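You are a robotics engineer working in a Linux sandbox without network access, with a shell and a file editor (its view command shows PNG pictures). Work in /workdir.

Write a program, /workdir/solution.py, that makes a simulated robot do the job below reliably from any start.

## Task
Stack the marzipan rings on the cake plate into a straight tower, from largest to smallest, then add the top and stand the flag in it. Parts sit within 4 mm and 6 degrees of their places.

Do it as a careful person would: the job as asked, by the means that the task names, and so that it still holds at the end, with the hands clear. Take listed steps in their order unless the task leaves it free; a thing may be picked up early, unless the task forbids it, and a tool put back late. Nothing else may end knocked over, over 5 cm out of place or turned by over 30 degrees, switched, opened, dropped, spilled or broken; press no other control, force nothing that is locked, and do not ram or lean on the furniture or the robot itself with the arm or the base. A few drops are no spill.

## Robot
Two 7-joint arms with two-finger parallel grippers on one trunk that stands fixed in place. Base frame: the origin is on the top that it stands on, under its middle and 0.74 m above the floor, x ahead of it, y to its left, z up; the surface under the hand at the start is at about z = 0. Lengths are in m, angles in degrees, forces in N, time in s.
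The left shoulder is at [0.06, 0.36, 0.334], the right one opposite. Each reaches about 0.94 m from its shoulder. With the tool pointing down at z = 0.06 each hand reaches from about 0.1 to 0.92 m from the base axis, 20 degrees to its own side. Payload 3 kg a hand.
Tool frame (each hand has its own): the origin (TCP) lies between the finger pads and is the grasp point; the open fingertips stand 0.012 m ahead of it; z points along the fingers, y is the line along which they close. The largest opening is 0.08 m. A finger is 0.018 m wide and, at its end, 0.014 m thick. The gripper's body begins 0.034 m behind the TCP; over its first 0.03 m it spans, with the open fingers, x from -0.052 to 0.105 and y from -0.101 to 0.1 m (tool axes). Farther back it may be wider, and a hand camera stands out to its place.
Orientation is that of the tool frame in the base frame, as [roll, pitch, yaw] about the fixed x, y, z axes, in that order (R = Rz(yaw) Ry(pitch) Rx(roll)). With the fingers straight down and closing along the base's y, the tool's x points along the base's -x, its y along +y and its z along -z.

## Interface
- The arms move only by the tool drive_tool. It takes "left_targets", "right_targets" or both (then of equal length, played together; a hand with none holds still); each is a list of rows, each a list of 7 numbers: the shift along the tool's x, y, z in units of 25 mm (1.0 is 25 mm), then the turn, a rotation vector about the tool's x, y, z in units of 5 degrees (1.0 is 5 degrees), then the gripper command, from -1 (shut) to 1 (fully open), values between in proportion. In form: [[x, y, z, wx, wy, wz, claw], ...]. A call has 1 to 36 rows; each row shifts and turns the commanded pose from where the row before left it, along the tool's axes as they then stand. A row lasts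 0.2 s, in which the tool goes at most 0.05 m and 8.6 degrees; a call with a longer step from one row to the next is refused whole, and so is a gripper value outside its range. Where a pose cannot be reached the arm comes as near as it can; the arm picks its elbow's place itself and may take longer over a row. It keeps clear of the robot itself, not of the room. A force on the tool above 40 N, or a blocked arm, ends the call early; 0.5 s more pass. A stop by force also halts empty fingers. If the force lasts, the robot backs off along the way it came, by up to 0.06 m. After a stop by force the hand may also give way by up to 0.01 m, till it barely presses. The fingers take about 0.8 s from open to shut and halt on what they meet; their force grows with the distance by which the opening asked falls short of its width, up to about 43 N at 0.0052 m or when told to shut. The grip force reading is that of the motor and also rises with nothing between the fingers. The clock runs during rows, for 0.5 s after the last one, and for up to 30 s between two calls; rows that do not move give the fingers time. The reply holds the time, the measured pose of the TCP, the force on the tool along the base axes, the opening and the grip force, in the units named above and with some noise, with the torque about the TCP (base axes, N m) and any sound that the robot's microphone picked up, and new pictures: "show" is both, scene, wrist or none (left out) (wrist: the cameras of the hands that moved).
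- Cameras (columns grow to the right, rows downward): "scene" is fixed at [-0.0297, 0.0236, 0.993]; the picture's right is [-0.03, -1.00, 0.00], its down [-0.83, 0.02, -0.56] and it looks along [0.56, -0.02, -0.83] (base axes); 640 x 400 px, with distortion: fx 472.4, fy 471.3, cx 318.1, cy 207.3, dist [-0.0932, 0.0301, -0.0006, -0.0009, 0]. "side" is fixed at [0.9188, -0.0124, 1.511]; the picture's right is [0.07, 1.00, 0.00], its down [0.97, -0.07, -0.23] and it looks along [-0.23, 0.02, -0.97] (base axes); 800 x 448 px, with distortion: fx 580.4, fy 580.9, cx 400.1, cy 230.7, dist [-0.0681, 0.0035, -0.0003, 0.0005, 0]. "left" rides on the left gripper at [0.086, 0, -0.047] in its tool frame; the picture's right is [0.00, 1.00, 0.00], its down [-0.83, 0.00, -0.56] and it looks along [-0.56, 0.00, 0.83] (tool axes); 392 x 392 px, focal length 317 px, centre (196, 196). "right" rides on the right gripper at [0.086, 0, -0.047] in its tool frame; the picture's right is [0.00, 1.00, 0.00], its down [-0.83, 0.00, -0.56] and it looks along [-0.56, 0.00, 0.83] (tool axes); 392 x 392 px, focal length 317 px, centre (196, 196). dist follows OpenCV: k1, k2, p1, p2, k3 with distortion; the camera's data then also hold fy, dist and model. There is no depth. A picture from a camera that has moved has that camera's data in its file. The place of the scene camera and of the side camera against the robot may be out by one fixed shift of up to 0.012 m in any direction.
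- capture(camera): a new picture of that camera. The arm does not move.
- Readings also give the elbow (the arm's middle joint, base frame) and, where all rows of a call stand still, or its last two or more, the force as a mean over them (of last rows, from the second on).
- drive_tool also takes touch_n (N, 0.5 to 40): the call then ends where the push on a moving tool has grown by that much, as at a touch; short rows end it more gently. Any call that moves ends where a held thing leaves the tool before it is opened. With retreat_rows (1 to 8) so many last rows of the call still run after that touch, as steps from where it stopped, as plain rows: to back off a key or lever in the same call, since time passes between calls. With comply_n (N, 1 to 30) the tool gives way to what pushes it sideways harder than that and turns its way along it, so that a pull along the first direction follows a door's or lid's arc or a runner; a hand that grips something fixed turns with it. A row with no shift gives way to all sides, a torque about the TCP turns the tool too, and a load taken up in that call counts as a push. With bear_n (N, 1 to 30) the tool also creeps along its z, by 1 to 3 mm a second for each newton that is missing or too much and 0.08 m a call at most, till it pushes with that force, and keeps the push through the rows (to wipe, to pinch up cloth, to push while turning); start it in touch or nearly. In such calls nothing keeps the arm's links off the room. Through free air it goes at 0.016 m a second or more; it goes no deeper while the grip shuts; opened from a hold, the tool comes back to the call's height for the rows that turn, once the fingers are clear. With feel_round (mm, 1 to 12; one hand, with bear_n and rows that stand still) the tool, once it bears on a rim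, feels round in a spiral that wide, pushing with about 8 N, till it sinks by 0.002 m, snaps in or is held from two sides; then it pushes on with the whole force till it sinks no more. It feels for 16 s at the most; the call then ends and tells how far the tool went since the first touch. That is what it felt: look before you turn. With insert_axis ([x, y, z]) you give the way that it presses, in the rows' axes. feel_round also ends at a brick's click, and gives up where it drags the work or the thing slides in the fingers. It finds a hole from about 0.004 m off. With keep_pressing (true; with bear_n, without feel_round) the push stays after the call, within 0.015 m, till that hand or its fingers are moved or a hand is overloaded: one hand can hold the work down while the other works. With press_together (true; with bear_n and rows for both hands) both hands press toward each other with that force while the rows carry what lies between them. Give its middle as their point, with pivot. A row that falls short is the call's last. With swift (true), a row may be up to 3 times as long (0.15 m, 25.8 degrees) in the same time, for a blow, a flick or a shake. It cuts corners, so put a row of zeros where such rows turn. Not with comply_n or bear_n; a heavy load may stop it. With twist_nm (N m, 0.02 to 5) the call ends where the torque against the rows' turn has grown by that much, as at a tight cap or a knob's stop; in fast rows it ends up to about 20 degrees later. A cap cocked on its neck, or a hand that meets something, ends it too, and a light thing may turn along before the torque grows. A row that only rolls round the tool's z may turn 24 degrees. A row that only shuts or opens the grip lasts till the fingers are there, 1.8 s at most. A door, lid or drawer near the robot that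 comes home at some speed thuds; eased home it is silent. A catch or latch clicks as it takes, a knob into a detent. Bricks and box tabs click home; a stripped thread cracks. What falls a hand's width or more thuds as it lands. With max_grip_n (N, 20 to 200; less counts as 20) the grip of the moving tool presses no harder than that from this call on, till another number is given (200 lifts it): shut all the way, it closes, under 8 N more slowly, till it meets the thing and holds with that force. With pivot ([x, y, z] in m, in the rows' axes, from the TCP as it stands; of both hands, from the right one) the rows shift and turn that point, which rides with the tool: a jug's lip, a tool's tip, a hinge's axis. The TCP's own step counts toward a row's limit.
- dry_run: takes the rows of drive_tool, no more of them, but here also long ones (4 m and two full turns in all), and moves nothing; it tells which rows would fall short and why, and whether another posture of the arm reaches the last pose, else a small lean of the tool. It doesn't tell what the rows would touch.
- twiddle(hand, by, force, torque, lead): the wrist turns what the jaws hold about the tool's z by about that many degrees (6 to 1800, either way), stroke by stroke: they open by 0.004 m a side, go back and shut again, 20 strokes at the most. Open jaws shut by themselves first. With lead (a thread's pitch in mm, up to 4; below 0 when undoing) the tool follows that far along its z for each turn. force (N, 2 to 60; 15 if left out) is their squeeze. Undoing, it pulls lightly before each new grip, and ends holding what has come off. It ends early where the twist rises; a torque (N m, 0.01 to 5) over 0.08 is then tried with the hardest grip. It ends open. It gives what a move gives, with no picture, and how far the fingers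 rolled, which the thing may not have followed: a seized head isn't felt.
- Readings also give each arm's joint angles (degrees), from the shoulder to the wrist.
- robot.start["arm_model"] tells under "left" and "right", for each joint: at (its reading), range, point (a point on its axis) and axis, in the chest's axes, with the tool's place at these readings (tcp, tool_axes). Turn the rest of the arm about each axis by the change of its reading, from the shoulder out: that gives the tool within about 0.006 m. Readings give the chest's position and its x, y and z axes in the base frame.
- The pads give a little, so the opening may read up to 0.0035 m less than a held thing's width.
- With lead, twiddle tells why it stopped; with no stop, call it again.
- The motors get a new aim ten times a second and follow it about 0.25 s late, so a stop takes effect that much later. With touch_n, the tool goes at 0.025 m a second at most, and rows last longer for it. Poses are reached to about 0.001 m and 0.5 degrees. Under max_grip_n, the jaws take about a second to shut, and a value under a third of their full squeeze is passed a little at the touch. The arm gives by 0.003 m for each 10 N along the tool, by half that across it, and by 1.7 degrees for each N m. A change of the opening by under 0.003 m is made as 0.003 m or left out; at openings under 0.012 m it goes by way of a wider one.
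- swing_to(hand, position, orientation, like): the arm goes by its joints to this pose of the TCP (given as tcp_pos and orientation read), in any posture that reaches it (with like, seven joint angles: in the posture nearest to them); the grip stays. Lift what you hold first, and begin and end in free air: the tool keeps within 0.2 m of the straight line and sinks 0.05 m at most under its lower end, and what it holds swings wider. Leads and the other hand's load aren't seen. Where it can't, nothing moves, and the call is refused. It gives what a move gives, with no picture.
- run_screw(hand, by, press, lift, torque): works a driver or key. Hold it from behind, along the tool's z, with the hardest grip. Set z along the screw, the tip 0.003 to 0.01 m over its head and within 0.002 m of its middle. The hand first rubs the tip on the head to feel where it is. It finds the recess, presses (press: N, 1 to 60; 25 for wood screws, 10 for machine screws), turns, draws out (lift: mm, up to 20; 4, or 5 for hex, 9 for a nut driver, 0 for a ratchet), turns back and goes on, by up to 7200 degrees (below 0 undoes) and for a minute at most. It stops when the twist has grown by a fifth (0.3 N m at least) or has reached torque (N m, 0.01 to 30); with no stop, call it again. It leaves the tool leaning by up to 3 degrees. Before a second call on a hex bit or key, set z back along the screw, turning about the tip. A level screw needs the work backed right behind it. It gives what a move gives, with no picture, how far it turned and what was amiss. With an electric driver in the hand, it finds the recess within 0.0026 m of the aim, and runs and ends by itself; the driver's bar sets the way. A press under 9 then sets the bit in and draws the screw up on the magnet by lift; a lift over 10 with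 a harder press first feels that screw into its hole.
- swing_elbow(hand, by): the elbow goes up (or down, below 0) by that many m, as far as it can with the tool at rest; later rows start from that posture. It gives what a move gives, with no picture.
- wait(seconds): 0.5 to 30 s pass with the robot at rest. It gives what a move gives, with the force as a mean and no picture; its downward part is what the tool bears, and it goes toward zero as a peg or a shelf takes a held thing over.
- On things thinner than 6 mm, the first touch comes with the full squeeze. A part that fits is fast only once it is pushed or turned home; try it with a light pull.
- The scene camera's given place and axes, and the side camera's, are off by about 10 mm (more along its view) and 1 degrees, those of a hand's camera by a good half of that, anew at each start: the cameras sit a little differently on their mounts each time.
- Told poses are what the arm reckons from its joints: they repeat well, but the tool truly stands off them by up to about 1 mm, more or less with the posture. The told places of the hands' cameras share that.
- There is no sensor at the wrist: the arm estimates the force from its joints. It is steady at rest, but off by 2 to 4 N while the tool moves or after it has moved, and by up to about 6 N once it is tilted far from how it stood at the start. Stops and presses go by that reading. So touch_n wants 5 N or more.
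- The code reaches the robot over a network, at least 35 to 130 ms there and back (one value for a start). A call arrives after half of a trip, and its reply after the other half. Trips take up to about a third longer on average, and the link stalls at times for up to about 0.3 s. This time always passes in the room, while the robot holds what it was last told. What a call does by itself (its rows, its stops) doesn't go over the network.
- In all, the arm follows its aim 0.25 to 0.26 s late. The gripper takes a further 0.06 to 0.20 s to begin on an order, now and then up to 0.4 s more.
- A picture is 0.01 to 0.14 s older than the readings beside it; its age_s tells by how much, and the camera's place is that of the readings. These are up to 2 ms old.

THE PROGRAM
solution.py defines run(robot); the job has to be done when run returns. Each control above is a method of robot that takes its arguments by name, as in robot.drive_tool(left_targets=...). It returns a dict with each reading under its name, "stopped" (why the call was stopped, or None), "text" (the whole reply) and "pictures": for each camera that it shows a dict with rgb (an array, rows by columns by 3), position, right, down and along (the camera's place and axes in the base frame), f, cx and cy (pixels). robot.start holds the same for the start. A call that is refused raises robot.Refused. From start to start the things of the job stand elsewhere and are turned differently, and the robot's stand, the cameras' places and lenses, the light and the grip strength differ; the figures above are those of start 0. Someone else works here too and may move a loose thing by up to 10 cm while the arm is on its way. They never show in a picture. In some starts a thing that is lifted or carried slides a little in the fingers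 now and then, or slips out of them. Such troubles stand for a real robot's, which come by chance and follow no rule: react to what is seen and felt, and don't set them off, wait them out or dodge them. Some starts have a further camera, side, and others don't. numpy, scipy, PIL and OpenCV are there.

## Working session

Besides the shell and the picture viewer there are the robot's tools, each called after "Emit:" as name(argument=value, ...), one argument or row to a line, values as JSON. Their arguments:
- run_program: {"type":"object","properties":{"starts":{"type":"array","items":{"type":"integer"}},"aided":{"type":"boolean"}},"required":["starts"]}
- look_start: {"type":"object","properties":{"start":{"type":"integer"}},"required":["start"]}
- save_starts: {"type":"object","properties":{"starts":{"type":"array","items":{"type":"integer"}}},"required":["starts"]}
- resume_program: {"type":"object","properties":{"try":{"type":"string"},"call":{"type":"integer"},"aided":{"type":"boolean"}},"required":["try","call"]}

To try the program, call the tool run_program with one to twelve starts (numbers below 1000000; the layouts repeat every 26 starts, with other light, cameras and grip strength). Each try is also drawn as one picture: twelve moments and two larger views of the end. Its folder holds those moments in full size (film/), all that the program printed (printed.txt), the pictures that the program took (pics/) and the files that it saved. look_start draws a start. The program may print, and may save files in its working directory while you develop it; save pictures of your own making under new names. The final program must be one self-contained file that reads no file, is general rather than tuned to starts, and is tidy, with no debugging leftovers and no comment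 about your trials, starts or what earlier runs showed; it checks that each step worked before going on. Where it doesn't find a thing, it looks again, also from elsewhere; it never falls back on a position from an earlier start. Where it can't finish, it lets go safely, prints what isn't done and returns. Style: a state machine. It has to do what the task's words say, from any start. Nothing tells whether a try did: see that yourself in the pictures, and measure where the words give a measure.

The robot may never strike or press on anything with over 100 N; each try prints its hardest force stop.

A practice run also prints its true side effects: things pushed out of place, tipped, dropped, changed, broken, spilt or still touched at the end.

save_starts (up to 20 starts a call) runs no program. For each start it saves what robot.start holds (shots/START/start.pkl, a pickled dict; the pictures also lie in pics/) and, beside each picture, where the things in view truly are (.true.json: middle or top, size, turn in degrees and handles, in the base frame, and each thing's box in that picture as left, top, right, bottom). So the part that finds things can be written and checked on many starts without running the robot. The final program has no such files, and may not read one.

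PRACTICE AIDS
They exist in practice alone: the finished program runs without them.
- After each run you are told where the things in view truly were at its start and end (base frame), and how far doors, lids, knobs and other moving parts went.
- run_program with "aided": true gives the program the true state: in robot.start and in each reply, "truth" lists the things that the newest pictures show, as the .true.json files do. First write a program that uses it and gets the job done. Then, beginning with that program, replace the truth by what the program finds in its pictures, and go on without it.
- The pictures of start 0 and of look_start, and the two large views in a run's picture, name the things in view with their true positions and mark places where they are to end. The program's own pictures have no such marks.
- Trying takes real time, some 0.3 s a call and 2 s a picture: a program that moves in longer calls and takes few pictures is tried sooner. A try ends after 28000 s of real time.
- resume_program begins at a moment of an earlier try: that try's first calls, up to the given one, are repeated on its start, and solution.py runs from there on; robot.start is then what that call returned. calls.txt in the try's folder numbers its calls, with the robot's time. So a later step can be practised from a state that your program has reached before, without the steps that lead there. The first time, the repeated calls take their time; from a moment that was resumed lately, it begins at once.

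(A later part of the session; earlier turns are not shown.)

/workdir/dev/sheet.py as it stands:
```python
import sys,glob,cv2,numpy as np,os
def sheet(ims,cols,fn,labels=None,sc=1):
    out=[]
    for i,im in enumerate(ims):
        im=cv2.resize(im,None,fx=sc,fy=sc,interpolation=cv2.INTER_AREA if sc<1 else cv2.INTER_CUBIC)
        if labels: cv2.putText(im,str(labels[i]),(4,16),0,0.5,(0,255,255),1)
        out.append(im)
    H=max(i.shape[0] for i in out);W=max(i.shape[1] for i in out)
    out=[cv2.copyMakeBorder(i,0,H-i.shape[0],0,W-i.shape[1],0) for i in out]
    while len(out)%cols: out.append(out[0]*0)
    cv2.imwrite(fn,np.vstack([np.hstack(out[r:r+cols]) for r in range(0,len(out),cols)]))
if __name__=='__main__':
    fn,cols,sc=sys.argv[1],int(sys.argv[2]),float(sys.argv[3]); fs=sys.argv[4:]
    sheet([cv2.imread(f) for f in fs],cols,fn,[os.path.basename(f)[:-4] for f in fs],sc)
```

```bash
cd /workdir/dev; cat build.sh; wc -l p*.py tail_dev.py common.py; cat p1_shapes.py
```

```text
#!/bin/bash
cd /workdir
cat dev/p[0-9]_*.py > solution.py
[ "$1" = dev ] && cat dev/tail_dev.py >> solution.py
python3 -c "import ast;ast.parse(open('/workdir/solution.py').read())" && wc -l solution.py
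  253 p1_shapes.py
  355 p2_vision.py
  239 p3_motion.py
  119 p4_grips.py
  418 p5_job.py
   34 plantest.py
  110 profilefit.py
   49 tail_dev.py
   62 common.py
 1639 total
"""Stack the marzipan rings on the cake plate, add the top and stand the flag in it.

Every part is round about an axis, so each is found by fitting its outline to the
pictures of the hand cameras.  The same fit calibrates those cameras, tells how a part
lies in the fingers and checks it once it is set down.  Lengths are in metres and
angles in degrees; a part's place is the middle of its underside.
"""
from collections import Counter, namedtuple
from itertools import product

import cv2
import numpy as np
from scipy.ndimage import map_coordinates
from scipy.optimize import least_squares
from scipy.spatial.transform import Rotation

MM = 0.001
UP = np.array([0.0, 0.0, 1.0])


# ------------------------------------------------------------------ geometry

def unit(v):
    return v / np.maximum(np.linalg.norm(v, axis=-1, keepdims=True), 1e-12)


def turn(axis, degrees):
    return Rotation.from_euler(axis, degrees, degrees=True).as_matrix()


def rotation(vector):
    return Rotation.from_rotvec(vector).as_matrix()


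def lean_vector(axis):
    """Rotation vector of the shortest turn from straight up to the axis."""
    hinge = np.array([-axis[1], axis[0], 0.0])
    return unit(hinge) * np.arctan2(np.linalg.norm(hinge), axis[2])


def angle_between(a, b):
    return float(np.degrees(np.arccos(np.clip(a @ b, -1, 1))))


def spokes(count):
    """Unit vectors spread evenly round the z axis."""
    angles = np.arange(count) * 2 * np.pi / count
    return np.stack([np.cos(angles), np.sin(angles), np.zeros(count)], axis=1)


def box_distance(points, low, high):
    """Distance of points from a box, below zero inside it."""
    beyond = np.maximum(np.subtract(low, points), np.subtract(points, high))
    return np.linalg.norm(np.maximum(beyond, 0), axis=-1) + np.minimum(beyond.max(axis=-1), 0)


def box_corners(low, high):
    return np.array(list(product(*zip(low, high))))


def apart(a, b):
    """Level distance between two places."""
    return float(np.linalg.norm((a - b)[:2]))


class Pose(namedtuple("Pose", "pos axes")):
    """A place with three axes (the columns of a rotation matrix)."""

    def shifted(self, offset):
        return Pose(self.pos + offset, self.axes)

    def backed(self, distance):
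        return self.shifted(-distance * self.axes[:, 2])

    def local(self, points):
        return (points - self.pos) @ self.axes

    def world(self, points):
        return self.pos + np.asarray(points) @ self.axes.T


TOOL = Pose(np.zeros(3), np.eye(3))


# -------------------------------------------------------------------- shapes

# An outline is where the line of sight grazes a profile of (radius, height) corners,
# from outside (side 1) or inside (side -1).  The channel falls across it in the
# direction of `fall`.  With `facing`, only stretches that face the camera count.
Outline = namedtuple("Outline", "profile side channel fall facing", defaults=(1, None))
# A probe tells a shape roughly from above: the channel is high on one circle at this
# height and low on the others.
Probe = namedtuple("Probe", "channel height high lows")


def profile(*corners):
    return np.array(corners, dtype=float) * MM


class Shape:
    def __init__(self, name, outer, outlines, probe, inner=None):
        self.name, self.outlines, self.probe = name, outlines, probe
        self.radius, self.height = outer.max(axis=0)
        self.levels = np.linspace(0, self.height, int(self.height / (4 * MM)) + 2)
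        self.outer = np.interp(self.levels, outer[:, 1], outer[:, 0])
        self.inner = (np.zeros_like(self.levels) if inner is None
                      else np.interp(self.levels, inner[:, 1], inner[:, 0]))
        self.surface = np.concatenate([
            spokes(int(radius / MM) + 4) * radius + UP * z
            for radii in (self.outer, self.inner) for radius, z in zip(radii, self.levels)
            if radius > 0])


WALL = 18 * MM
RING_OUTSIDE = profile((6.3, 0), (8.9, 1.1), (8.8, 11.6), (6.5, 15.7), (2, 17))
RING_INSIDE = profile((-5, 0), (-7.6, 1.1), (-8.4, 5.8), (-8.1, 11.6), (-5.9, 15.7), (-2, 17))


def ring_shape(diameter):
    middle = (diameter - WALL) / 2
    outer, inner = RING_OUTSIDE + [middle, 0], RING_INSIDE + [middle, 0]
    return Shape(f"{diameter / MM:.0f} mm ring", outer,
                 [Outline(outer, 1, "crust"), Outline(inner, -1, "crust", -1)],
                 Probe("crust", 8 * MM, middle, (middle + 17 * MM, max(middle - 15 * MM, 0))),
                 inner)


RINGS = [ring_shape(diameter * MM) for diameter in range(145, 50, -10)]

TOP_BODY = profile((19.4, 0), (20.9, 2), (20.8, 16), (16.9, 22), (11, 25.3), (4.5, 27.5))
TOP = Shape("top", TOP_BODY,
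            [Outline(TOP_BODY, 1, "warmth"),
             Outline(profile((17, 22.1)), 1, "warmth", -1, (0.8, 0.6)),
             Outline(profile((4.5, 27.5)), 1, "warmth", 1, (0.2, 1.0))],
            Probe("warmth", 13 * MM, 14 * MM, (30 * MM,)))

PLATE_FLOOR = 11 * MM
PLATE = Shape("plate", profile((88, 0), (92, 14), (92, 18)),
              [Outline(profile((85.4, 17.5)), 1, "red")],
              Probe("red", 16 * MM, 80 * MM, (92 * MM,)),
              profile((1, 0), (1, 10), (79, 12), (86, 18)))

HOLDER_BODY = profile((13.8, 0), (13.8, 15))
HOLDER = Shape("flag holder", HOLDER_BODY, [Outline(HOLDER_BODY, 1, "red")],
               Probe("green", 12 * MM, 8 * MM, (22 * MM,)))

POLE_RADIUS = 2.25 * MM
KNOB = profile((6.15, 96), (6.15, 106))
FLAG = Shape("flag", profile((2.25, 0), (2.25, 95), (6.15, 96), (6.15, 106)),
             [Outline(KNOB, 1, "colour"),
              Outline(profile((1.2, 0)), 1, "red", 1, (1.0, -0.3))], None)
CLOTH = np.array([(out, z) for out in range(6, 47, 4) for z in range(57, 90, 4)]) * MM


class Body:
    """A shape at a place.  `cloth` is the direction in which the flag flies."""

    def __init__(self, shape, pos, axis=UP, cloth=None):
        self.shape, self.cloth = shape, cloth
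        self.pos, self.axis = np.array(pos, dtype=float), unit(np.array(axis, dtype=float))

    def copy(self):
        return Body(self.shape, self.pos, self.axis, self.cloth)

    @property
    def frame(self):
        return Pose(self.pos, rotation(lean_vector(self.axis)))

    @property
    def middle(self):
        return self.pos + self.axis * self.shape.height / 2

    @property
    def tilt(self):
        return angle_between(self.axis, UP)

    def carried(self, start, end):
        """The body after the motion that takes one pose to another."""
        spin = end.axes @ start.axes.T
        return Body(self.shape, end.world(start.local(self.pos)), spin @ self.axis,
                    None if self.cloth is None else spin @ self.cloth)

    @property
    def lowest(self):
        return self.pos[2] - self.shape.radius * np.sin(np.radians(self.tilt))

    def cloth_points(self, direction):
        out = unit(direction - (direction @ self.axis) * self.axis)
        return self.pos + CLOTH[:, :1] * out + CLOTH[:, 1:] * self.axis

    def points(self):
        points = self.frame.world(self.shape.surface)
        if self.cloth is None:
            return points
        return np.concatenate([points, self.cloth_points(self.cloth)])

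    def covers(self, eye, points, margin):
        """Which lines of sight through the points meet the body, before or behind them."""
        frame, shape = self.frame, self.shape
        eye, rays = frame.local(eye), (points - eye) @ frame.axes
        rise = np.where(np.abs(rays[:, 2:]) > 1e-9, rays[:, 2:], 1e-9)
        reach = (shape.levels - eye[2]) / rise
        radii = np.hypot(eye[0] + reach * rays[:, :1], eye[1] + reach * rays[:, 1:2])
        return (((radii < shape.outer + margin) & (reach > 0)).any(axis=1)
                & (radii > shape.inner - margin).any(axis=1))

    def struck(self, eye, rays):
        """Where rays from above first meet the body, and which of them do."""
        frame, shape = self.frame, self.shape
        start, steps = frame.local(eye), rays @ frame.axes
        levels = np.arange(shape.height, 0, -0.2 * MM)
        reach = (levels - start[2]) / np.minimum(steps[:, 2:], -1e-3)
        radii = np.hypot(start[0] + reach * steps[:, :1], start[1] + reach * steps[:, 1:2])
        inside = ((radii < np.interp(levels, shape.levels, shape.outer))
                  & (radii > np.interp(levels, shape.levels, shape.inner)))
        first = reach[np.arange(len(rays)), inside.argmax(axis=1)]
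        return eye + first[:, None] * rays, inside.any(axis=1)

    def outlines(self, eye):
        """Yield each outline seen from the eye with its points and their normals."""
        frame = self.frame
        local_eye = frame.local(eye)
        for outline in self.shape.outlines:
            corners = outline.profile
            out = spokes(int(np.clip(corners[:, 0].max() / MM * 2.5, 28, 140)))
            sight = np.arctan2(corners[:, 0] - (out @ local_eye)[:, None],
                               local_eye[2] - corners[:, 1])
            grazed = np.argmax(outline.side * sight, axis=1)
            sight = sight[np.arange(len(out)), grazed, None]
            points = out * corners[grazed, :1] + UP * corners[grazed, 1:]
            normals = outline.fall * (out * np.cos(sight) + UP * np.sin(sight))
            keep = np.ones(len(out), dtype=bool)
            if outline.facing:
                surface = out * outline.facing[0] + UP * outline.facing[1]
                keep = (unit(local_eye - points) * surface).sum(axis=1) > 0.05
            if outline.side < 0:
                beside = points + 0.8 * MM * normals
                keep = ~self.covers(eye, frame.world(beside), 0)
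            yield outline, frame.world(points[keep]), normals[keep] @ frame.axes.T
        if self.shape is FLAG:
            spine = self.pos + np.arange(6, 56, 2)[:, None] * MM * self.axis
            across = unit(np.cross(self.axis, self.pos - eye))
            normals = np.repeat([across, -across], len(spine), axis=0)
            yield (Outline(None, 1, "red"), np.tile(spine, (2, 1)) + POLE_RADIUS * normals,
                   normals)


def finger_boxes(gap):
    """Tip and root of the finger on the tool's +y side, as boxes in the tool frame."""
    return (([-9 * MM, gap / 2, -0.06], [9 * MM, gap / 2 + 14 * MM, 12 * MM]),
            ([-11 * MM, gap / 2 + 4 * MM, -0.06], [11 * MM, gap / 2 + 28 * MM, -12 * MM]))
```

```bash
cd /workdir/dev; cat p2_vision.py
```

```text
# -------------------------------------------------------------------- vision

class Picture:
    """A hand camera's picture.  Its pose follows the calibration of that camera."""

    def __init__(self, camera, shot, tcp, gap):
        self.camera, self.gap = camera, gap
        self.tool = Pose(np.array(tcp), Camera.axes_of(shot) @ camera.told.axes.T)
        self.focal, self.centre = shot["f"], np.array([shot["cx"], shot["cy"]]) - 0.5
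        self.rgb = np.asarray(shot["rgb"], dtype=np.float32)
        self.size = np.array(self.rgb.shape[1::-1])
        self.crusts = {}

    @property
    def pose(self):
        mount = self.camera.mount
        return Pose(self.tool.world(mount.pos), self.tool.axes @ mount.axes)

    def project(self, points):
        """Pixels and depths of points."""
        local = self.pose.local(points)
        depth = np.maximum(local[..., 2], 0.01)
        return self.centre + self.focal * local[..., :2] / depth[..., None], depth

    def channel(self, name, depth):
        """Warmth is red less blue; crust is warmth with the icing lines filled in."""
        if name == "colour":
            return self.rgb
        if name in ("red", "green"):
            return np.ascontiguousarray(self.rgb[..., int(name == "green")])
        if name == "icing":
            return self.rgb[..., 2] / (self.rgb[..., 0] + 30)
        if name == "cloth":
            return self.rgb[..., 0] - 2 * self.rgb[..., 1] + self.rgb[..., 2] / 2
        warmth = self.rgb[..., 0] - self.rgb[..., 2]
        if name == "warmth":
            return warmth
        width = (int(2.5 * MM * self.focal / depth) | 1) + 2
        if width not in self.crusts:
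            disc = cv2.getStructuringElement(cv2.MORPH_ELLIPSE, (width, width))
            self.crusts[width] = cv2.morphologyEx(warmth, cv2.MORPH_CLOSE, disc)
        return self.crusts[width]

    def shows(self, points, border=3):
        """Which points lie inside the picture and clear of the fingers."""
        pixels, depth = self.project(points)
        seen = ((pixels > border) & (pixels < self.size - 1 - border)).all(axis=-1) & (depth > 0.02)
        eye = self.camera.mount.pos
        rays = self.tool.local(points) - eye
        rays[np.abs(rays) < 1e-9] = 1e-9
        margin = self.camera.doubt + 1.5 * MM
        for mirror in ([1, 1, 1], [1, -1, 1]):
            for low, high in finger_boxes(self.gap):
                near = (np.subtract(low, margin) - eye * mirror) / (rays * mirror)
                far = (np.add(high, margin) - eye * mirror) / (rays * mirror)
                seen &= np.minimum(near, far).max(axis=-1) > np.maximum(near, far).min(axis=-1)
        return seen

    def read(self, image, pixels):
        pixels = pixels.astype(np.float32)
        return cv2.remap(image, pixels[..., 0], pixels[..., 1], cv2.INTER_LINEAR,
                         borderMode=cv2.BORDER_REPLICATE)

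    def from_above(self, channel, z, cell):
        """The channel on the level plane at z: (values with NaN where unseen, places)."""
        eye = self.pose.pos
        ahead = self.pose.axes[:, 2]
        depth = (eye[2] - z) / max(-ahead[2], 0.5)
        steps = np.arange(-0.85 * depth, 0.85 * depth, cell)
        places = np.stack(np.meshgrid(steps, steps, [0.0], indexing="ij"), axis=-1)[:, :, 0]
        places += eye + depth * ahead
        places[..., 2] = z
        image = cv2.GaussianBlur(self.channel(channel, depth), (0, 0),
                                 0.4 * cell * self.focal / depth)
        values = self.read(image, self.project(places)[0])
        values[~self.shows(places, 0)] = np.nan
        return values, places


class Camera:
    """Where a hand camera sits on its tool: as told, and as calibrated."""

    def __init__(self, tool, shot):
        self.told = Pose(tool.local(np.array(shot["position"])), tool.axes.T @ self.axes_of(shot))
        self.mount = self.told
        self.doubt = 6 * MM

    @staticmethod
    def axes_of(shot):
        axes = np.stack([shot["right"], shot["down"], shot["along"]], axis=1)
        return Rotation.from_matrix(axes).as_matrix()


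Edges = namedtuple("Edges", "points normals pixels found seen")
EDGE_STEP = 20
EDGE_BLOOM = 0.4


def find_edges(picture, body, others, reach):
    """Search the picture across the body's outlines, up to `reach` to either side."""
    eye, axes = picture.pose
    results = [(np.zeros((0, 3)), np.zeros((0, 2)), np.zeros((0, 2)), np.zeros(0, dtype=bool))]
    total = 0
    for outline, points, normals in body.outlines(eye):
        total += len(points)
        keep = picture.shows(points)
        for other in others:
            if outline.side > 0 or other.middle[2] > body.middle[2] - 8 * MM:
                keep &= ~other.covers(eye, points + MM * normals, 1.2 * MM)
        if not keep.any():
            continue
        points, normals = points[keep], unit((normals[keep] @ axes)[:, :2])
        pixels, depth = picture.project(points)
        depth = np.median(depth)
        span = max(2.5, reach * picture.focal / depth)
        offsets = np.arange(-round(2 * span) - 3, round(2 * span) + 4) / 2
        lines = pixels[:, None] + offsets[:, None] * normals[:, None]
        along = (normals[:, ::-1] * [1, -1])[:, None]
        image = picture.channel(outline.channel, depth)
        values = sum(picture.read(image, lines + k * along) for k in (-0.8, 0, 0.8)) / 3
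        steps = values[:, :-6] - values[:, 6:]
        sharp = steps + values[:, 2:-4] - values[:, 4:-2]
        if outline.channel == "colour":
            steps, sharp = (np.linalg.norm(v, axis=-1) for v in (steps, sharp))
        offsets = offsets[3:-3]
        peaks = (sharp[:, 1:-1] >= sharp[:, :-2]) & (sharp[:, 1:-1] > sharp[:, 2:])
        liking = peaks * sharp[:, 1:-1] * np.exp(-0.6 * (offsets[1:-1] / span) ** 2)
        rows, best = np.arange(len(points)), liking.argmax(axis=1) + 1
        before, at, after = (sharp[rows, best + k] for k in (-1, 0, 1))
        shift = offsets[best] + 0.25 * (before - after) / np.minimum(before - 2 * at + after, -1e-6)
        found = (liking.max(axis=1) > 0) & (steps[rows, best] > EDGE_STEP)
        results.append((body.frame.local(points), normals,
                        pixels + np.where(found, shift - EDGE_BLOOM, 0)[:, None] * normals, found))
    points, normals, pixels, found = map(np.concatenate, zip(*results))
    return Edges(points, normals, pixels, found, len(points) / total)


def edge_misses(picture, body, edges):
    """Miss of each edge point, in units of its usual scatter, and that unit in pixels."""
    pixels, depth = picture.project(body.frame.world(edges.points))
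    scatter = np.hypot(0.5, 0.3 * MM * picture.focal / depth)
    return ((pixels - edges.pixels) * edges.normals).sum(axis=1) / scatter, scatter


class Match(namedtuple("Match", "body share seen")):
    """`seen` is how much of the outline was in view, `share` how much of that was there."""

    def good(self, seen=0.35):
        return self.seen >= seen and self.share >= 0.65


def compare(pictures, body, others):
    hits, seen = [], 0
    for picture in pictures:
        edges = find_edges(picture, body, others, 1.5 * MM)
        hits.extend(edges.found & (np.abs(edge_misses(picture, body, edges)[0]) < 2.2))
        seen += edges.seen
    return Match(body, sum(hits) / max(len(hits), 1), seen)


# What is known of a body beforehand: spreads of its place along three axes and of its
# tilt about them.
Belief = namedtuple("Belief", "shift tilt axes", defaults=(np.eye(3),))
LEVEL = Belief((0.03, 0.03, 0.5 * MM), (0.3, 0.3, 0.3))
LOOSE = Belief((0.03, 0.03, 6 * MM), (12, 12, 12))
WIDEST = np.array([16, 12, 8, 5, 3, 1.5, 1.5]) * MM
WIDE = np.array([8, 5, 3, 1.5, 1.5]) * MM
NARROW = np.array([4, 2, 1.5]) * MM
SHARED_ERROR = 3


def fit(sightings, beliefs, others=(), reaches=WIDE, camera=None):
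    """Move bodies, and a camera's mount if given, till outlines and edges agree.

    `sightings` are (picture, body) pairs; `beliefs` maps each body to its Belief.
    """
    slots = {body: slice(6 * i, 6 * i + 6) for i, body in enumerate(beliefs)}
    believed = {body: body.copy() for body in beliefs}
    size = 6 * len(beliefs) + 6
    mount_slot = slice(size - 6, size)
    mount_spread = np.repeat([10 * MM, np.radians(0.8)], 3)
    for reach in reaches:
        measured = [(picture, body, find_edges(picture, body,
                                               [o for o in others if o is not body], reach))
                    for picture, body in sightings]
        for _ in range(3):
            normal, pull = np.zeros((size, size)), np.zeros(size)
            for picture, body, edges in measured:
                misses, scatter = edge_misses(picture, body, edges)
                points = body.frame.world(edges.points)
                local = picture.pose.local(points)
                across = (edges.normals * local[:, :2]).sum(axis=1) / local[:, 2]
                slope = np.column_stack([edges.normals, -across])
                slope *= (picture.focal / local[:, 2] / scatter)[:, None]
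                in_base = slope @ picture.pose.axes.T
                rows = np.zeros((len(points), size))
                rows[:, slots[body]] = np.hstack([in_base, np.cross(points - body.pos, in_base)])
                if picture.camera is camera:
                    rows[:, mount_slot] = -np.hstack([slope, np.cross(local, slope)])
                weights = edges.found / (1 + (misses * MM / reach) ** 2) / SHARED_ERROR ** 2
                normal += rows.T @ (rows * weights[:, None])
                pull -= rows.T @ (misses * weights)
            for body, belief in beliefs.items():
                axes = np.kron(np.eye(2), belief.axes)
                spread = np.concatenate([belief.shift, np.radians(belief.tilt)])
                stiffness = axes @ np.diag(spread ** -2.0) @ axes.T
                drift = np.concatenate([body.pos - believed[body].pos,
                                        np.cross(believed[body].axis, body.axis)])
                normal[slots[body], slots[body]] += stiffness
                pull[slots[body]] -= stiffness @ drift
            normal[mount_slot, mount_slot] += np.diag(mount_spread ** -2.0)
            if camera:
                told, mount = camera.told, camera.mount
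                twist = Rotation.from_matrix(told.axes.T @ mount.axes).as_rotvec()
                pull[mount_slot] -= np.concatenate([told.local(mount.pos), twist]) / mount_spread ** 2
            step = np.linalg.solve(normal, pull)
            for body, slot in slots.items():
                body.pos = body.pos + step[slot][:3]
                body.axis = rotation(step[slot][3:]) @ body.axis
            if camera:
                shift, twist = step[mount_slot].reshape(2, 3)
                camera.mount = Pose(mount.world(shift), mount.axes @ rotation(twist))


def match(pictures, guess, belief, others, reaches=WIDE):
    body = guess.copy()
    fit([(picture, body) for picture in pictures], {body: belief}, others, reaches)
    return compare(pictures, body, others)


class Imprint:
    """A part's surface as seen just before it is gripped, to follow it in the fingers.

    A slide is six numbers: a shift and a rotation vector in the tool frame.
    """

    SPREAD = np.array([5 * MM, 2 * MM, 5 * MM, 0.1, 0.2, 0.07])
    SLIDES = np.array(list(product(np.arange(-9, 10, 1.5) * MM, [0], np.arange(-3, 13, 1.5) * MM,
                                   np.arange(-3, 4) * 0.07, np.arange(-4, 5) * 0.09, [0])))

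    def __init__(self, picture, body):
        self.body, self.slide = body.carried(picture.tool, TOOL), np.zeros(6)
        self.channel = "red" if body.shape is TOP else "icing"
        grid = np.stack(np.meshgrid(*(np.arange(0, n, 3) for n in picture.size)), axis=-1)
        pixels = grid.reshape(-1, 2)
        rays = np.column_stack([(pixels - picture.centre) / picture.focal, np.ones(len(pixels))])
        points, hit = body.struck(picture.pose.pos, rays @ picture.pose.axes.T)
        hit = (hit & picture.shows(points)).reshape(grid.shape[:2]).astype(np.uint8)
        inner = cv2.erode(hit, np.ones((5, 5))).ravel() > 0
        self.points = picture.tool.local(points[inner])
        self.looks = [self.sample(picture, image, self.slide, self.points)
                      for image in self.images(picture)]

    def images(self, picture):
        image = picture.channel(self.channel, 1)
        return [cv2.GaussianBlur(image, (0, 0), blur) for blur in (3, 1)]

    @staticmethod
    def sample(picture, image, slides, points):
        """The image at the points after each slide, with mean 0 and spread 1."""
        moved = points @ np.swapaxes(rotation(slides[..., 3:]), -1, -2) + slides[..., None, :3]
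        pixels = picture.project(picture.tool.world(moved))[0]
        values = map_coordinates(image, [pixels[..., 1], pixels[..., 0]], order=1, mode="nearest")
        values -= values.mean(axis=-1, keepdims=True)
        return values / (values.std(axis=-1, keepdims=True) + 1e-6)

    def follow(self, picture):
        """The part as it now lies in the tool frame, or None if it is not recognised."""
        images = self.images(picture)
        seen = np.flatnonzero(picture.shows(picture.tool.world(self.points), 0))

        def refine(slide):
            for image, look in zip(images, self.looks):
                def misses(scaled):
                    values = self.sample(picture, image, scaled * self.SPREAD, self.points[seen])
                    return np.concatenate([np.tanh(values - look[seen]) / 2, scaled])

                slide = least_squares(misses, slide / self.SPREAD, diff_step=1e-3,
                                      xtol=1e-3).x * self.SPREAD
            values = self.sample(picture, images[1], slide, self.points[seen])
            return np.mean(values * self.looks[1][seen]), slide

        likeness, slide = refine(self.slide)
        if likeness < 0.85:
            few = seen[::len(seen) // 300 + 1]
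            rough = self.sample(picture, images[0], self.SLIDES, self.points[few]) @ self.looks[0][few]
            likeness, slide = max([(likeness, slide), *map(refine, self.SLIDES[np.argsort(-rough)[:6]])],
                                  key=lambda result: result[0])
        self.likeness = likeness
        if likeness < 0.6:
            return None
        self.slide = slide
        return self.body.carried(TOOL, Pose(slide[:3], rotation(slide[3:])))


def likely_places(picture, shape, z, count):
    """Places on the level z where the picture looks most like the shape."""
    probe, cell = shape.probe, 2.5 * MM
    values, places = picture.from_above(probe.channel, z + probe.height, cell)
    rim = int(max(probe.lows) / cell) + 2
    padded = np.pad(values, rim, constant_values=np.nan)

    def shifted(offset):
        row, column = rim + np.round(offset[:2] / cell).astype(int)
        return padded[row:row + values.shape[0], column:column + values.shape[1]]

    score = np.zeros_like(values)
    for out in spokes(24):
        low = np.max([shifted(out * radius) for radius in probe.lows], axis=0)
        score += np.nan_to_num(np.clip(shifted(out * probe.high) - low, -20, 70)) / 24
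    score = cv2.GaussianBlur(score, (0, 0), 1)
    peaks = np.argwhere((score == cv2.dilate(score, np.ones((9, 9)))) & (score > 14))
    peaks = sorted(map(tuple, peaks), key=lambda peak: -score[peak])
    return [places[peak] - UP * probe.height for peak in peaks[:count]]


def cloth_share(pictures, flag, direction):
    """Share of a cloth flying in this direction that shows red in the pictures."""
    points = flag.cloth_points(direction)
    red = []
    for picture in pictures:
        pixels = picture.project(points)[0][None]
        values = picture.read(picture.channel("cloth", 1), pixels)[0]
        red.extend(values[picture.shows(points)] > 40)
    return sum(red) / max(len(red), len(points))


def fly_cloth(pictures, flag):
    """Turn the flag's cloth to where the pictures show it; return how much of it they show."""
    directions = spokes(36) @ flag.frame.axes.T
    shares = np.array([cloth_share(pictures, flag, direction) for direction in directions])
    best = np.argmax(shares + (np.roll(shares, 1) + np.roll(shares, -1)) / 2)
    flag.cloth = directions[best]
    return shares[best]


BOARD_HEIGHT = 11.2 * MM
# The board's corners, measured from the flag holder, which is a part of it.
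BOARD = (np.array([-0.295, -0.481]), np.array([0.045, 0.379]))


def board_contrast(picture, board):
    """How clearly the picture shows the edges of a dark board at this pose."""
    corners = np.column_stack([box_corners(*BOARD)[[0, 1, 3, 2]], np.zeros(4)])
    sides = np.roll(corners, -1, axis=0) - corners
    rim = corners + np.linspace(0.05, 0.95, 25)[:, None, None] * sides
    outward = 9 * MM * unit(np.cross(UP, sides))
    inside, outside = (board.world(rim + k * outward).reshape(-1, 3) for k in (-1, 1))
    inner, outer = (picture.read(picture.rgb, picture.project(points)[0][None])[0]
                    for points in (inside, outside))
    steps = np.minimum(np.linalg.norm(outer - inner, axis=1), 60)
    steps = steps[picture.shows(inside) & picture.shows(outside)]
    return steps.sum() / max(len(steps), 30)
```

```bash
cd /workdir/dev; cat p3_motion.py p4_grips.py
```

```text
# -------------------------------------------------------------------- motion

DOWN = np.diag([-1.0, 1.0, -1.0])
OPEN = 0.08
# The hand behind its fingers, as boxes in the tool frame: palm, camera bracket and flange.
HAND = (([-0.033, -0.102, -0.2], [0.033, 0.102, -0.034]),
        ([-0.054, -0.026, -0.11], [0.107, 0.026, -0.034]),
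        ([-0.047, -0.047, -0.2], [0.047, 0.047, -0.09]))
HAND_CORNERS = np.concatenate([box_corners(*box) for box in HAND])
ARM_RADIUS = 0.058
MAX_ROWS = 36


class Setback(Exception):
    """A step did not work; the job takes stock and tries again."""


def attitude(yaw, pitch=0.0):
    """Tool axes, fingers down.  A pitch above zero raises the camera's side."""
    return turn("z", yaw) @ DOWN @ turn("y", pitch)


class Room:
    """What a hand has to keep clear of: parts, the ground and the leaflet.

    The leaflet leans back from behind the board, so all that strip is kept clear.
    """

    def __init__(self, bodies, board):
        self.points = np.concatenate([np.zeros((0, 3))] + [body.points() for body in bodies])
        self.board = board

    def ground_gap(self, points):
        over_board = True
        if self.board:
            over_board = box_distance(self.board.local(points)[:, :2], *BOARD) < 6 * MM
        return (points[:, 2] - over_board * BOARD_HEIGHT).min()

    def leaflet_gap(self, points):
        if not self.board:
            return np.inf
        x, y, z = self.board.local(points).T
        face = 0.9 * (x - BOARD[0][0] + 0.02 + 0.45 * z)
        beside = np.abs(y - np.mean(BOARD, axis=0)[1]) - 0.32
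        beyond = np.stack([face, beside, z - 0.255], axis=1)
        return box_distance(beyond, [-2] * 3, [0] * 3).min()

    def clearance(self, hand, pose, opening, load=None):
        """The least gap between these and the arm, the hand or the load in its fingers."""
        local = pose.local(self.points)
        local = local[np.abs(local[:, :2]).max(axis=1) < 0.2]
        mirrored = np.column_stack([local[:, 0], np.abs(local[:, 1]), local[:, 2]])
        gaps = [box_distance(mirrored, *box).min(initial=1) for box in finger_boxes(opening)]
        corners = pose.world(HAND_CORNERS)
        gaps += [box_distance(local, *box).min(initial=1) - 3 * MM for box in HAND]
        gaps += [self.ground_gap(corners) - 3 * MM, self.leaflet_gap(corners)]
        arm = hand.forearm(pose)
        tall = self.points[self.points[:, 2] > 0.08]
        gaps += [np.linalg.norm(tall[:, None] - arm, axis=-1).min(initial=1) - ARM_RADIUS,
                 self.leaflet_gap(arm) - ARM_RADIUS]
        if load:
            points = load.points()
            box = points.min(axis=0), points.max(axis=0)
            gaps += [box_distance(local, *box).min(initial=1),
                     self.leaflet_gap(pose.world(box_corners(*box)))]
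        return min(gaps)

    def route(self, hand, goal, opening, load):
        """The lowest way to the goal that keeps well clear: straight, or up, across and down."""
        ends = [(pose, self.clearance(hand, pose, opening, load)) for pose in (hand.pose, goal)]

        def slack(pose):
            wanted = min(gap - 2 * MM + 0.3 * (apart(pose.pos, end.pos)
                                               + 0.1 * np.linalg.norm(pose.axes - end.axes))
                         for end, gap in ends)
            return self.clearance(hand, pose, opening, load) - min(wanted, 0.02)

        ways = [[goal]]
        for height in np.arange(min(hand.pose.pos[2], goal.pos[2]) + 0.03, 0.46, 0.03):
            ways.append([hand.within_reach(end.shifted(UP * (height - end.pos[2])))
                         for end, _ in ends if end.pos[2] < height] + [goal])
        for way in ways:
            if all(slack(pose) >= 0 for leg in zip([hand.pose] + way, way)
                   for pose in hand.between(*leg, np.linspace(0, 1, hand.steps(*leg, 0.02) + 1))):
                return way
        raise Setback("there is no clear way")


class Hand:
    REACH = 0.695
    MAX_TWIST = 125

    def __init__(self, robot, name):
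        self.robot, self.name = robot, name
        self.side = 1 if name == "left" else -1
        self.shoulder = np.add(robot.start["chest position"],
                               robot.start["arm_model"][name]["point"][1])
        self.rest = Pose(self.shoulder + [0.6, 0.1 * self.side, 0.0], attitude(0))
        self.note(robot.start)
        self.opening = OPEN
        self.camera = Camera(self.pose, robot.start["pictures"][name])

    def note(self, reply):
        axes = Rotation.from_euler("xyz", reply[f"{self.name}_orientation"], degrees=True)
        self.pose = Pose(np.array(reply[f"{self.name}_tcp_pos"]), axes.as_matrix())
        self.gap = reply[f"{self.name}_finger_gap"]
        self.squeeze = reply[f"{self.name}_grasp_force"]
        self.joints = reply[f"{self.name}_joint angles"]
        self.elbow = np.array(reply[f"{self.name}_elbow"])

    @property
    def holding(self):
        return self.squeeze > 1 and self.gap > 3 * MM

    @property
    def contorted(self):
        return abs(self.joints[2]) > 50

    def forearm(self, pose):
        """Middles of balls that fill the arm's end.  The forearm bulges to the inner side."""
        wrist, axis = self.wrist(pose), pose.axes[:, 2]
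        back = unit(self.shoulder - wrist)
        to_elbow = unit(back + min(1.3 * (0.8 - self.stretch(pose)), 0.6) * UP)
        inward = self.side * unit(np.cross(back, axis))
        return np.array([pose.pos - 0.207 * axis] + [
            wrist + along * to_elbow + aside * inward
            for along, aside in ((0, 0), (0, 0.07), (0.07, 0), (0.07, 0.06), (0.14, 0.03))])

    def wrist(self, pose):
        axis = pose.axes[:, 2]
        flange = pose.pos - 0.207 * axis
        back = self.shoulder - flange
        return flange + 0.088 * unit(back - (back @ axis) * axis)

    def stretch(self, pose):
        return np.linalg.norm(self.wrist(pose) - self.shoulder)

    @property
    def elbow_swing(self):
        """How far the elbow has swung aside from its highest place."""
        line = unit(self.wrist(self.pose) - self.shoulder)
        return angle_between(unit(np.cross(line, UP)), unit(np.cross(line, self.elbow - self.shoulder)))

    def easy_yaw(self, place):
        """The yaw at which the last joint is in the middle of its range."""
        x, y, _ = place - self.shoulder
        return np.degrees(np.arctan2(y, x)) - 45 * self.side

    def twist(self, pose):
        level = rotation(-lean_vector(-pose.axes[:, 2])) @ pose.axes @ DOWN
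        yaw = np.degrees(np.arctan2(level[1, 0], level[0, 0]))
        return (yaw - self.easy_yaw(pose.pos) + 180) % 360 - 180

    def yaw(self, pose):
        return self.easy_yaw(pose.pos) + self.twist(pose)

    def reaches(self, pose):
        return 0.235 < self.stretch(pose) < self.REACH and abs(self.twist(pose)) < self.MAX_TWIST

    def within_reach(self, pose):
        while self.stretch(pose) > self.REACH:
            pose = pose.shifted(5 * MM * unit((self.shoulder - pose.pos) * [1, 1, 0]))
        return pose

    def facing(self, target, distance, axes):
        """The pose with these axes from which the camera looks straight at the target."""
        mount = self.camera.told
        return Pose(target - axes @ (mount.pos + distance * mount.axes[:, 2]), axes)

    def steps(self, start, goal, pace):
        """Rows needed from pose to pose."""
        lean = angle_between(start.axes[:, 2], goal.axes[:, 2])
        swing = lean + abs(self.yaw(goal) - self.yaw(start))
        return int(max(np.linalg.norm(goal.pos - start.pos) / pace, swing / 7.5)) + 1

    def between(self, start, goal, shares):
        """Poses part of the way along, turning the way round that the last joint allows."""
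        first, last = (np.concatenate([pose.pos, lean_vector(-pose.axes[:, 2]), [self.yaw(pose)]])
                       for pose in (start, goal))
        for share in shares:
            mix = first + share * (last - first)
            yield Pose(mix[:3], rotation(mix[3:6]) @ attitude(mix[6]))

    def move(self, way, pace=0.045, touch=None, look=False):
        """Go through the poses; return the picture from the end if asked to look.

        With `touch` the move is slow and ends early at that force.
        """
        if self.elbow_swing > 20:
            self.note(self.robot.swing_elbow(hand=self.name, by=0.3))
        poses = [self.pose]
        for goal in way:
            if touch:
                lengths = [1] * self.steps(poses[-1], goal, 4.5 * MM)
            else:
                lengths = [0.4] + [1] * (self.steps(poses[-1], goal, pace) - 1) + [0.5, 0.15]
            poses += self.between(poses[-1], goal, np.cumsum(lengths) / sum(lengths))
        rows = [[*a.local(b.pos) / 0.025,
                 *Rotation.from_matrix(a.axes.T @ b.axes).as_rotvec(degrees=True) / 5]
                for a, b in zip(poses, poses[1:] + poses[-1:])]
        was_holding = self.holding
        reply = self.drive(rows, look, **({"touch_n": touch} if touch else {}))
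        if was_holding and not self.holding:
            raise Setback("it slipped out of the fingers")
        if not touch and np.linalg.norm(self.pose.pos - way[-1].pos) > 8 * MM:
            raise Setback(f"the {self.name} hand fell short: {reply['stopped']}")
        if look:
            shots = reply["pictures"] or self.robot.capture(camera=self.name)["pictures"]
            return Picture(self.camera, shots[self.name], self.pose.pos, self.gap)
        return None

    def set_fingers(self, opening):
        self.opening = opening
        self.drive([[0] * 6] * 3, False, max_grip_n=20)

    def pinch(self, hold):
        """Close on a part.  The jaws only hold steady while well short of the opening asked."""
        self.set_fingers(hold.width - hold.squeeze)
        if self.opening > 0.01 and (self.squeeze < 4 or self.gap - self.opening < 1.2 * MM):
            self.set_fingers(self.opening - 3.2 * MM)
        if not self.holding or not -8 * MM < self.gap - hold.width < 4 * MM:
            raise Setback("the fingers did not close on it")

    def drive(self, rows, look, **options):
        rows = [[float(value) for value in (*row, 2 * self.opening / OPEN - 1)] for row in rows]
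        while True:
            chunk, rows = rows[:MAX_ROWS], rows[MAX_ROWS:]
            reply = self.robot.drive_tool(**{f"{self.name}_targets": chunk}, **options,
                                          show="wrist" if look and not rows else "none")
            self.note(reply)
            if reply["stopped"] or not rows:
                return reply

    def straighten(self):
        """Bring the elbow back up, with the hand at its place of rest."""
        self.note(self.robot.swing_to(hand=self.name, position=self.rest.pos.tolist(),
                                      orientation=[180, 0, 180], like=[0, 20, 0, 110, 0, 50, 0]))


# --------------------------------------------------------------------- grips

# Marzipan is soft, so the fingers are asked to close only `squeeze` past its width.
# `radius` is where the fingers hold a ring's wall, or 0 to hold the part across.
# `tips` is the height of the fingertips above the part's underside.
Hold = namedtuple("Hold", "radius width squeeze opening tips")
Grip = namedtuple("Grip", "hand pose opening")
APPROACH = 0.045
# The fingers that hold the first ring stand over the plate's rim, so they hold it
# higher up and let it go just above the plate's floor.
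RIM_LIFT = 4 * MM


def hold_for(shape):
    width = 2 * shape.radius
    if shape is FLAG:
        return Hold(0, width, width, 0.032, 90 * MM)
    if width > 0.07:
        return Hold(shape.radius - WALL / 2, WALL, 3 * MM, 0.034,
                    5 * MM if shape is RINGS[0] else 3 * MM)
    return Hold(0, width, 5.5 * MM, width + 0.014, 3 * MM)


def fingertips(pose, opening):
    tips = box_corners(*finger_boxes(opening)[0])
    return pose.world(np.concatenate([tips, tips * [1, -1, 1]]))


def strain(hand, pose):
    """Cost of a pose for the arm: it likes a middling twist and some reach to spare."""
    stretch = hand.stretch(pose)
    return (hand.twist(pose) / 100) ** 2 + max(stretch - 0.64, 0.29 - stretch, 0) / 0.05


def crowding(clearance):
    return np.inf if clearance < 0.5 * MM else max(0.016 - clearance, 0) ** 2 / 0.007 ** 2


def cheapest(options, further_cost):
    """The best of (cost, option) pairs; the further cost is worked out only where it matters."""
    least, best = np.inf, None
    for cost, option in sorted(options, key=lambda pair: pair[0]):
        if cost >= least:
            break
        cost += further_cost(option)
        if cost < least:
            least, best = cost, option
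    return best


def plan_grip(part, hands, room):
    """The best way to take the part, with the fingers square to it and clear of the rest."""
    hold, frame = hold_for(part.shape), part.frame
    options = []
    for yaw, pitch, side in product(range(0, 360, 10), (0, -8, 8, -15, 15, -21, 21, 28),
                                    (1, -1) if hold.radius else (0,)):
        axes = frame.axes @ attitude(yaw, pitch)
        ahead = 12 * MM * np.cos(np.radians(pitch)) + 9 * MM * np.sin(np.radians(abs(pitch)))
        pose = Pose(part.pos + (hold.tips + ahead) * part.axis + side * hold.radius * axes[:, 1],
                    axes)
        rise = max(1.5 * MM - room.ground_gap(fingertips(pose, hold.opening)), 0)
        if rise > 4.5 * MM:
            continue
        pose = pose.shifted(rise * part.axis)
        cost = ((pitch / 8) ** 2 if hold.radius else abs(pitch) / 10) + rise / (1.5 * MM)
        if part.cloth is not None:
            cost += abs(part.cloth @ axes[:, 1]) + 0.5 * (part.cloth @ axes[:, 0] > 0)
        for hand in hands:
            if hand.reaches(pose) and hand.reaches(pose.backed(APPROACH)):
                across = max(-hand.side * part.pos[1], 0) / 0.05
                options.append((cost + across + strain(hand, pose), Grip(hand, pose, hold.opening)))
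    grip = cheapest(options, lambda grip: crowding(room.clearance(*grip)))
    if not grip:
        raise Setback("there is no room to take it")
    return grip


def placing_pose(load, seat, yaw):
    """The tool pose that puts the load (a body in the tool frame) upright on the seat."""
    axes = turn("z", yaw) @ rotation(-lean_vector(DOWN @ load.axis)) @ DOWN
    return Pose(seat - axes @ load.pos, axes)


def plan_placing(hand, load, seat, room):
    """The best yaw for setting the load down."""
    options = []
    for yaw in range(0, 360, 15):
        pose = placing_pose(load, seat, yaw)
        if hand.reaches(pose) and hand.reaches(pose.shifted(0.07 * UP)):
            swing = abs(hand.yaw(pose) - hand.yaw(hand.pose))
            options.append((strain(hand, pose) + swing / 90, yaw))
    yaw = cheapest(options, lambda yaw: crowding(
        room.clearance(hand, placing_pose(load, seat, yaw), hand.gap + 0.012) - 5 * MM))
    if yaw is None:
        raise Setback("there is no room to set it down")
    return yaw


def plan_view(hand, target, distance, yaw, pitch, room, screens):
    """A pose near the one asked for from which the target is seen free of the screens."""
    options = []
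    for turned, tipped, farther in product(range(-180, 180, 20), (0, -12, 15, -30), (1, 1.3, 1.7)):
        pose = hand.facing(target, distance * farther, attitude(yaw + turned, pitch + tipped))
        if pitch + tipped > -20 and hand.reaches(pose):
            swing = abs(hand.yaw(pose) - yaw)
            cost = swing / 60 + abs(tipped) / 15 + 3 * (farther - 1) + strain(hand, pose)
            options.append((cost, pose))

    def hindrance(pose):
        eye = pose.world(hand.camera.told.pos)
        hidden = any(screen.covers(eye, target[None], 0.025)[0] for screen in screens)
        return 3 * hidden + crowding(room.clearance(hand, pose, OPEN) - 0.01)

    pose = cheapest(options, hindrance)
    if not pose:
        raise Setback("there is no room to look")
    return pose
```

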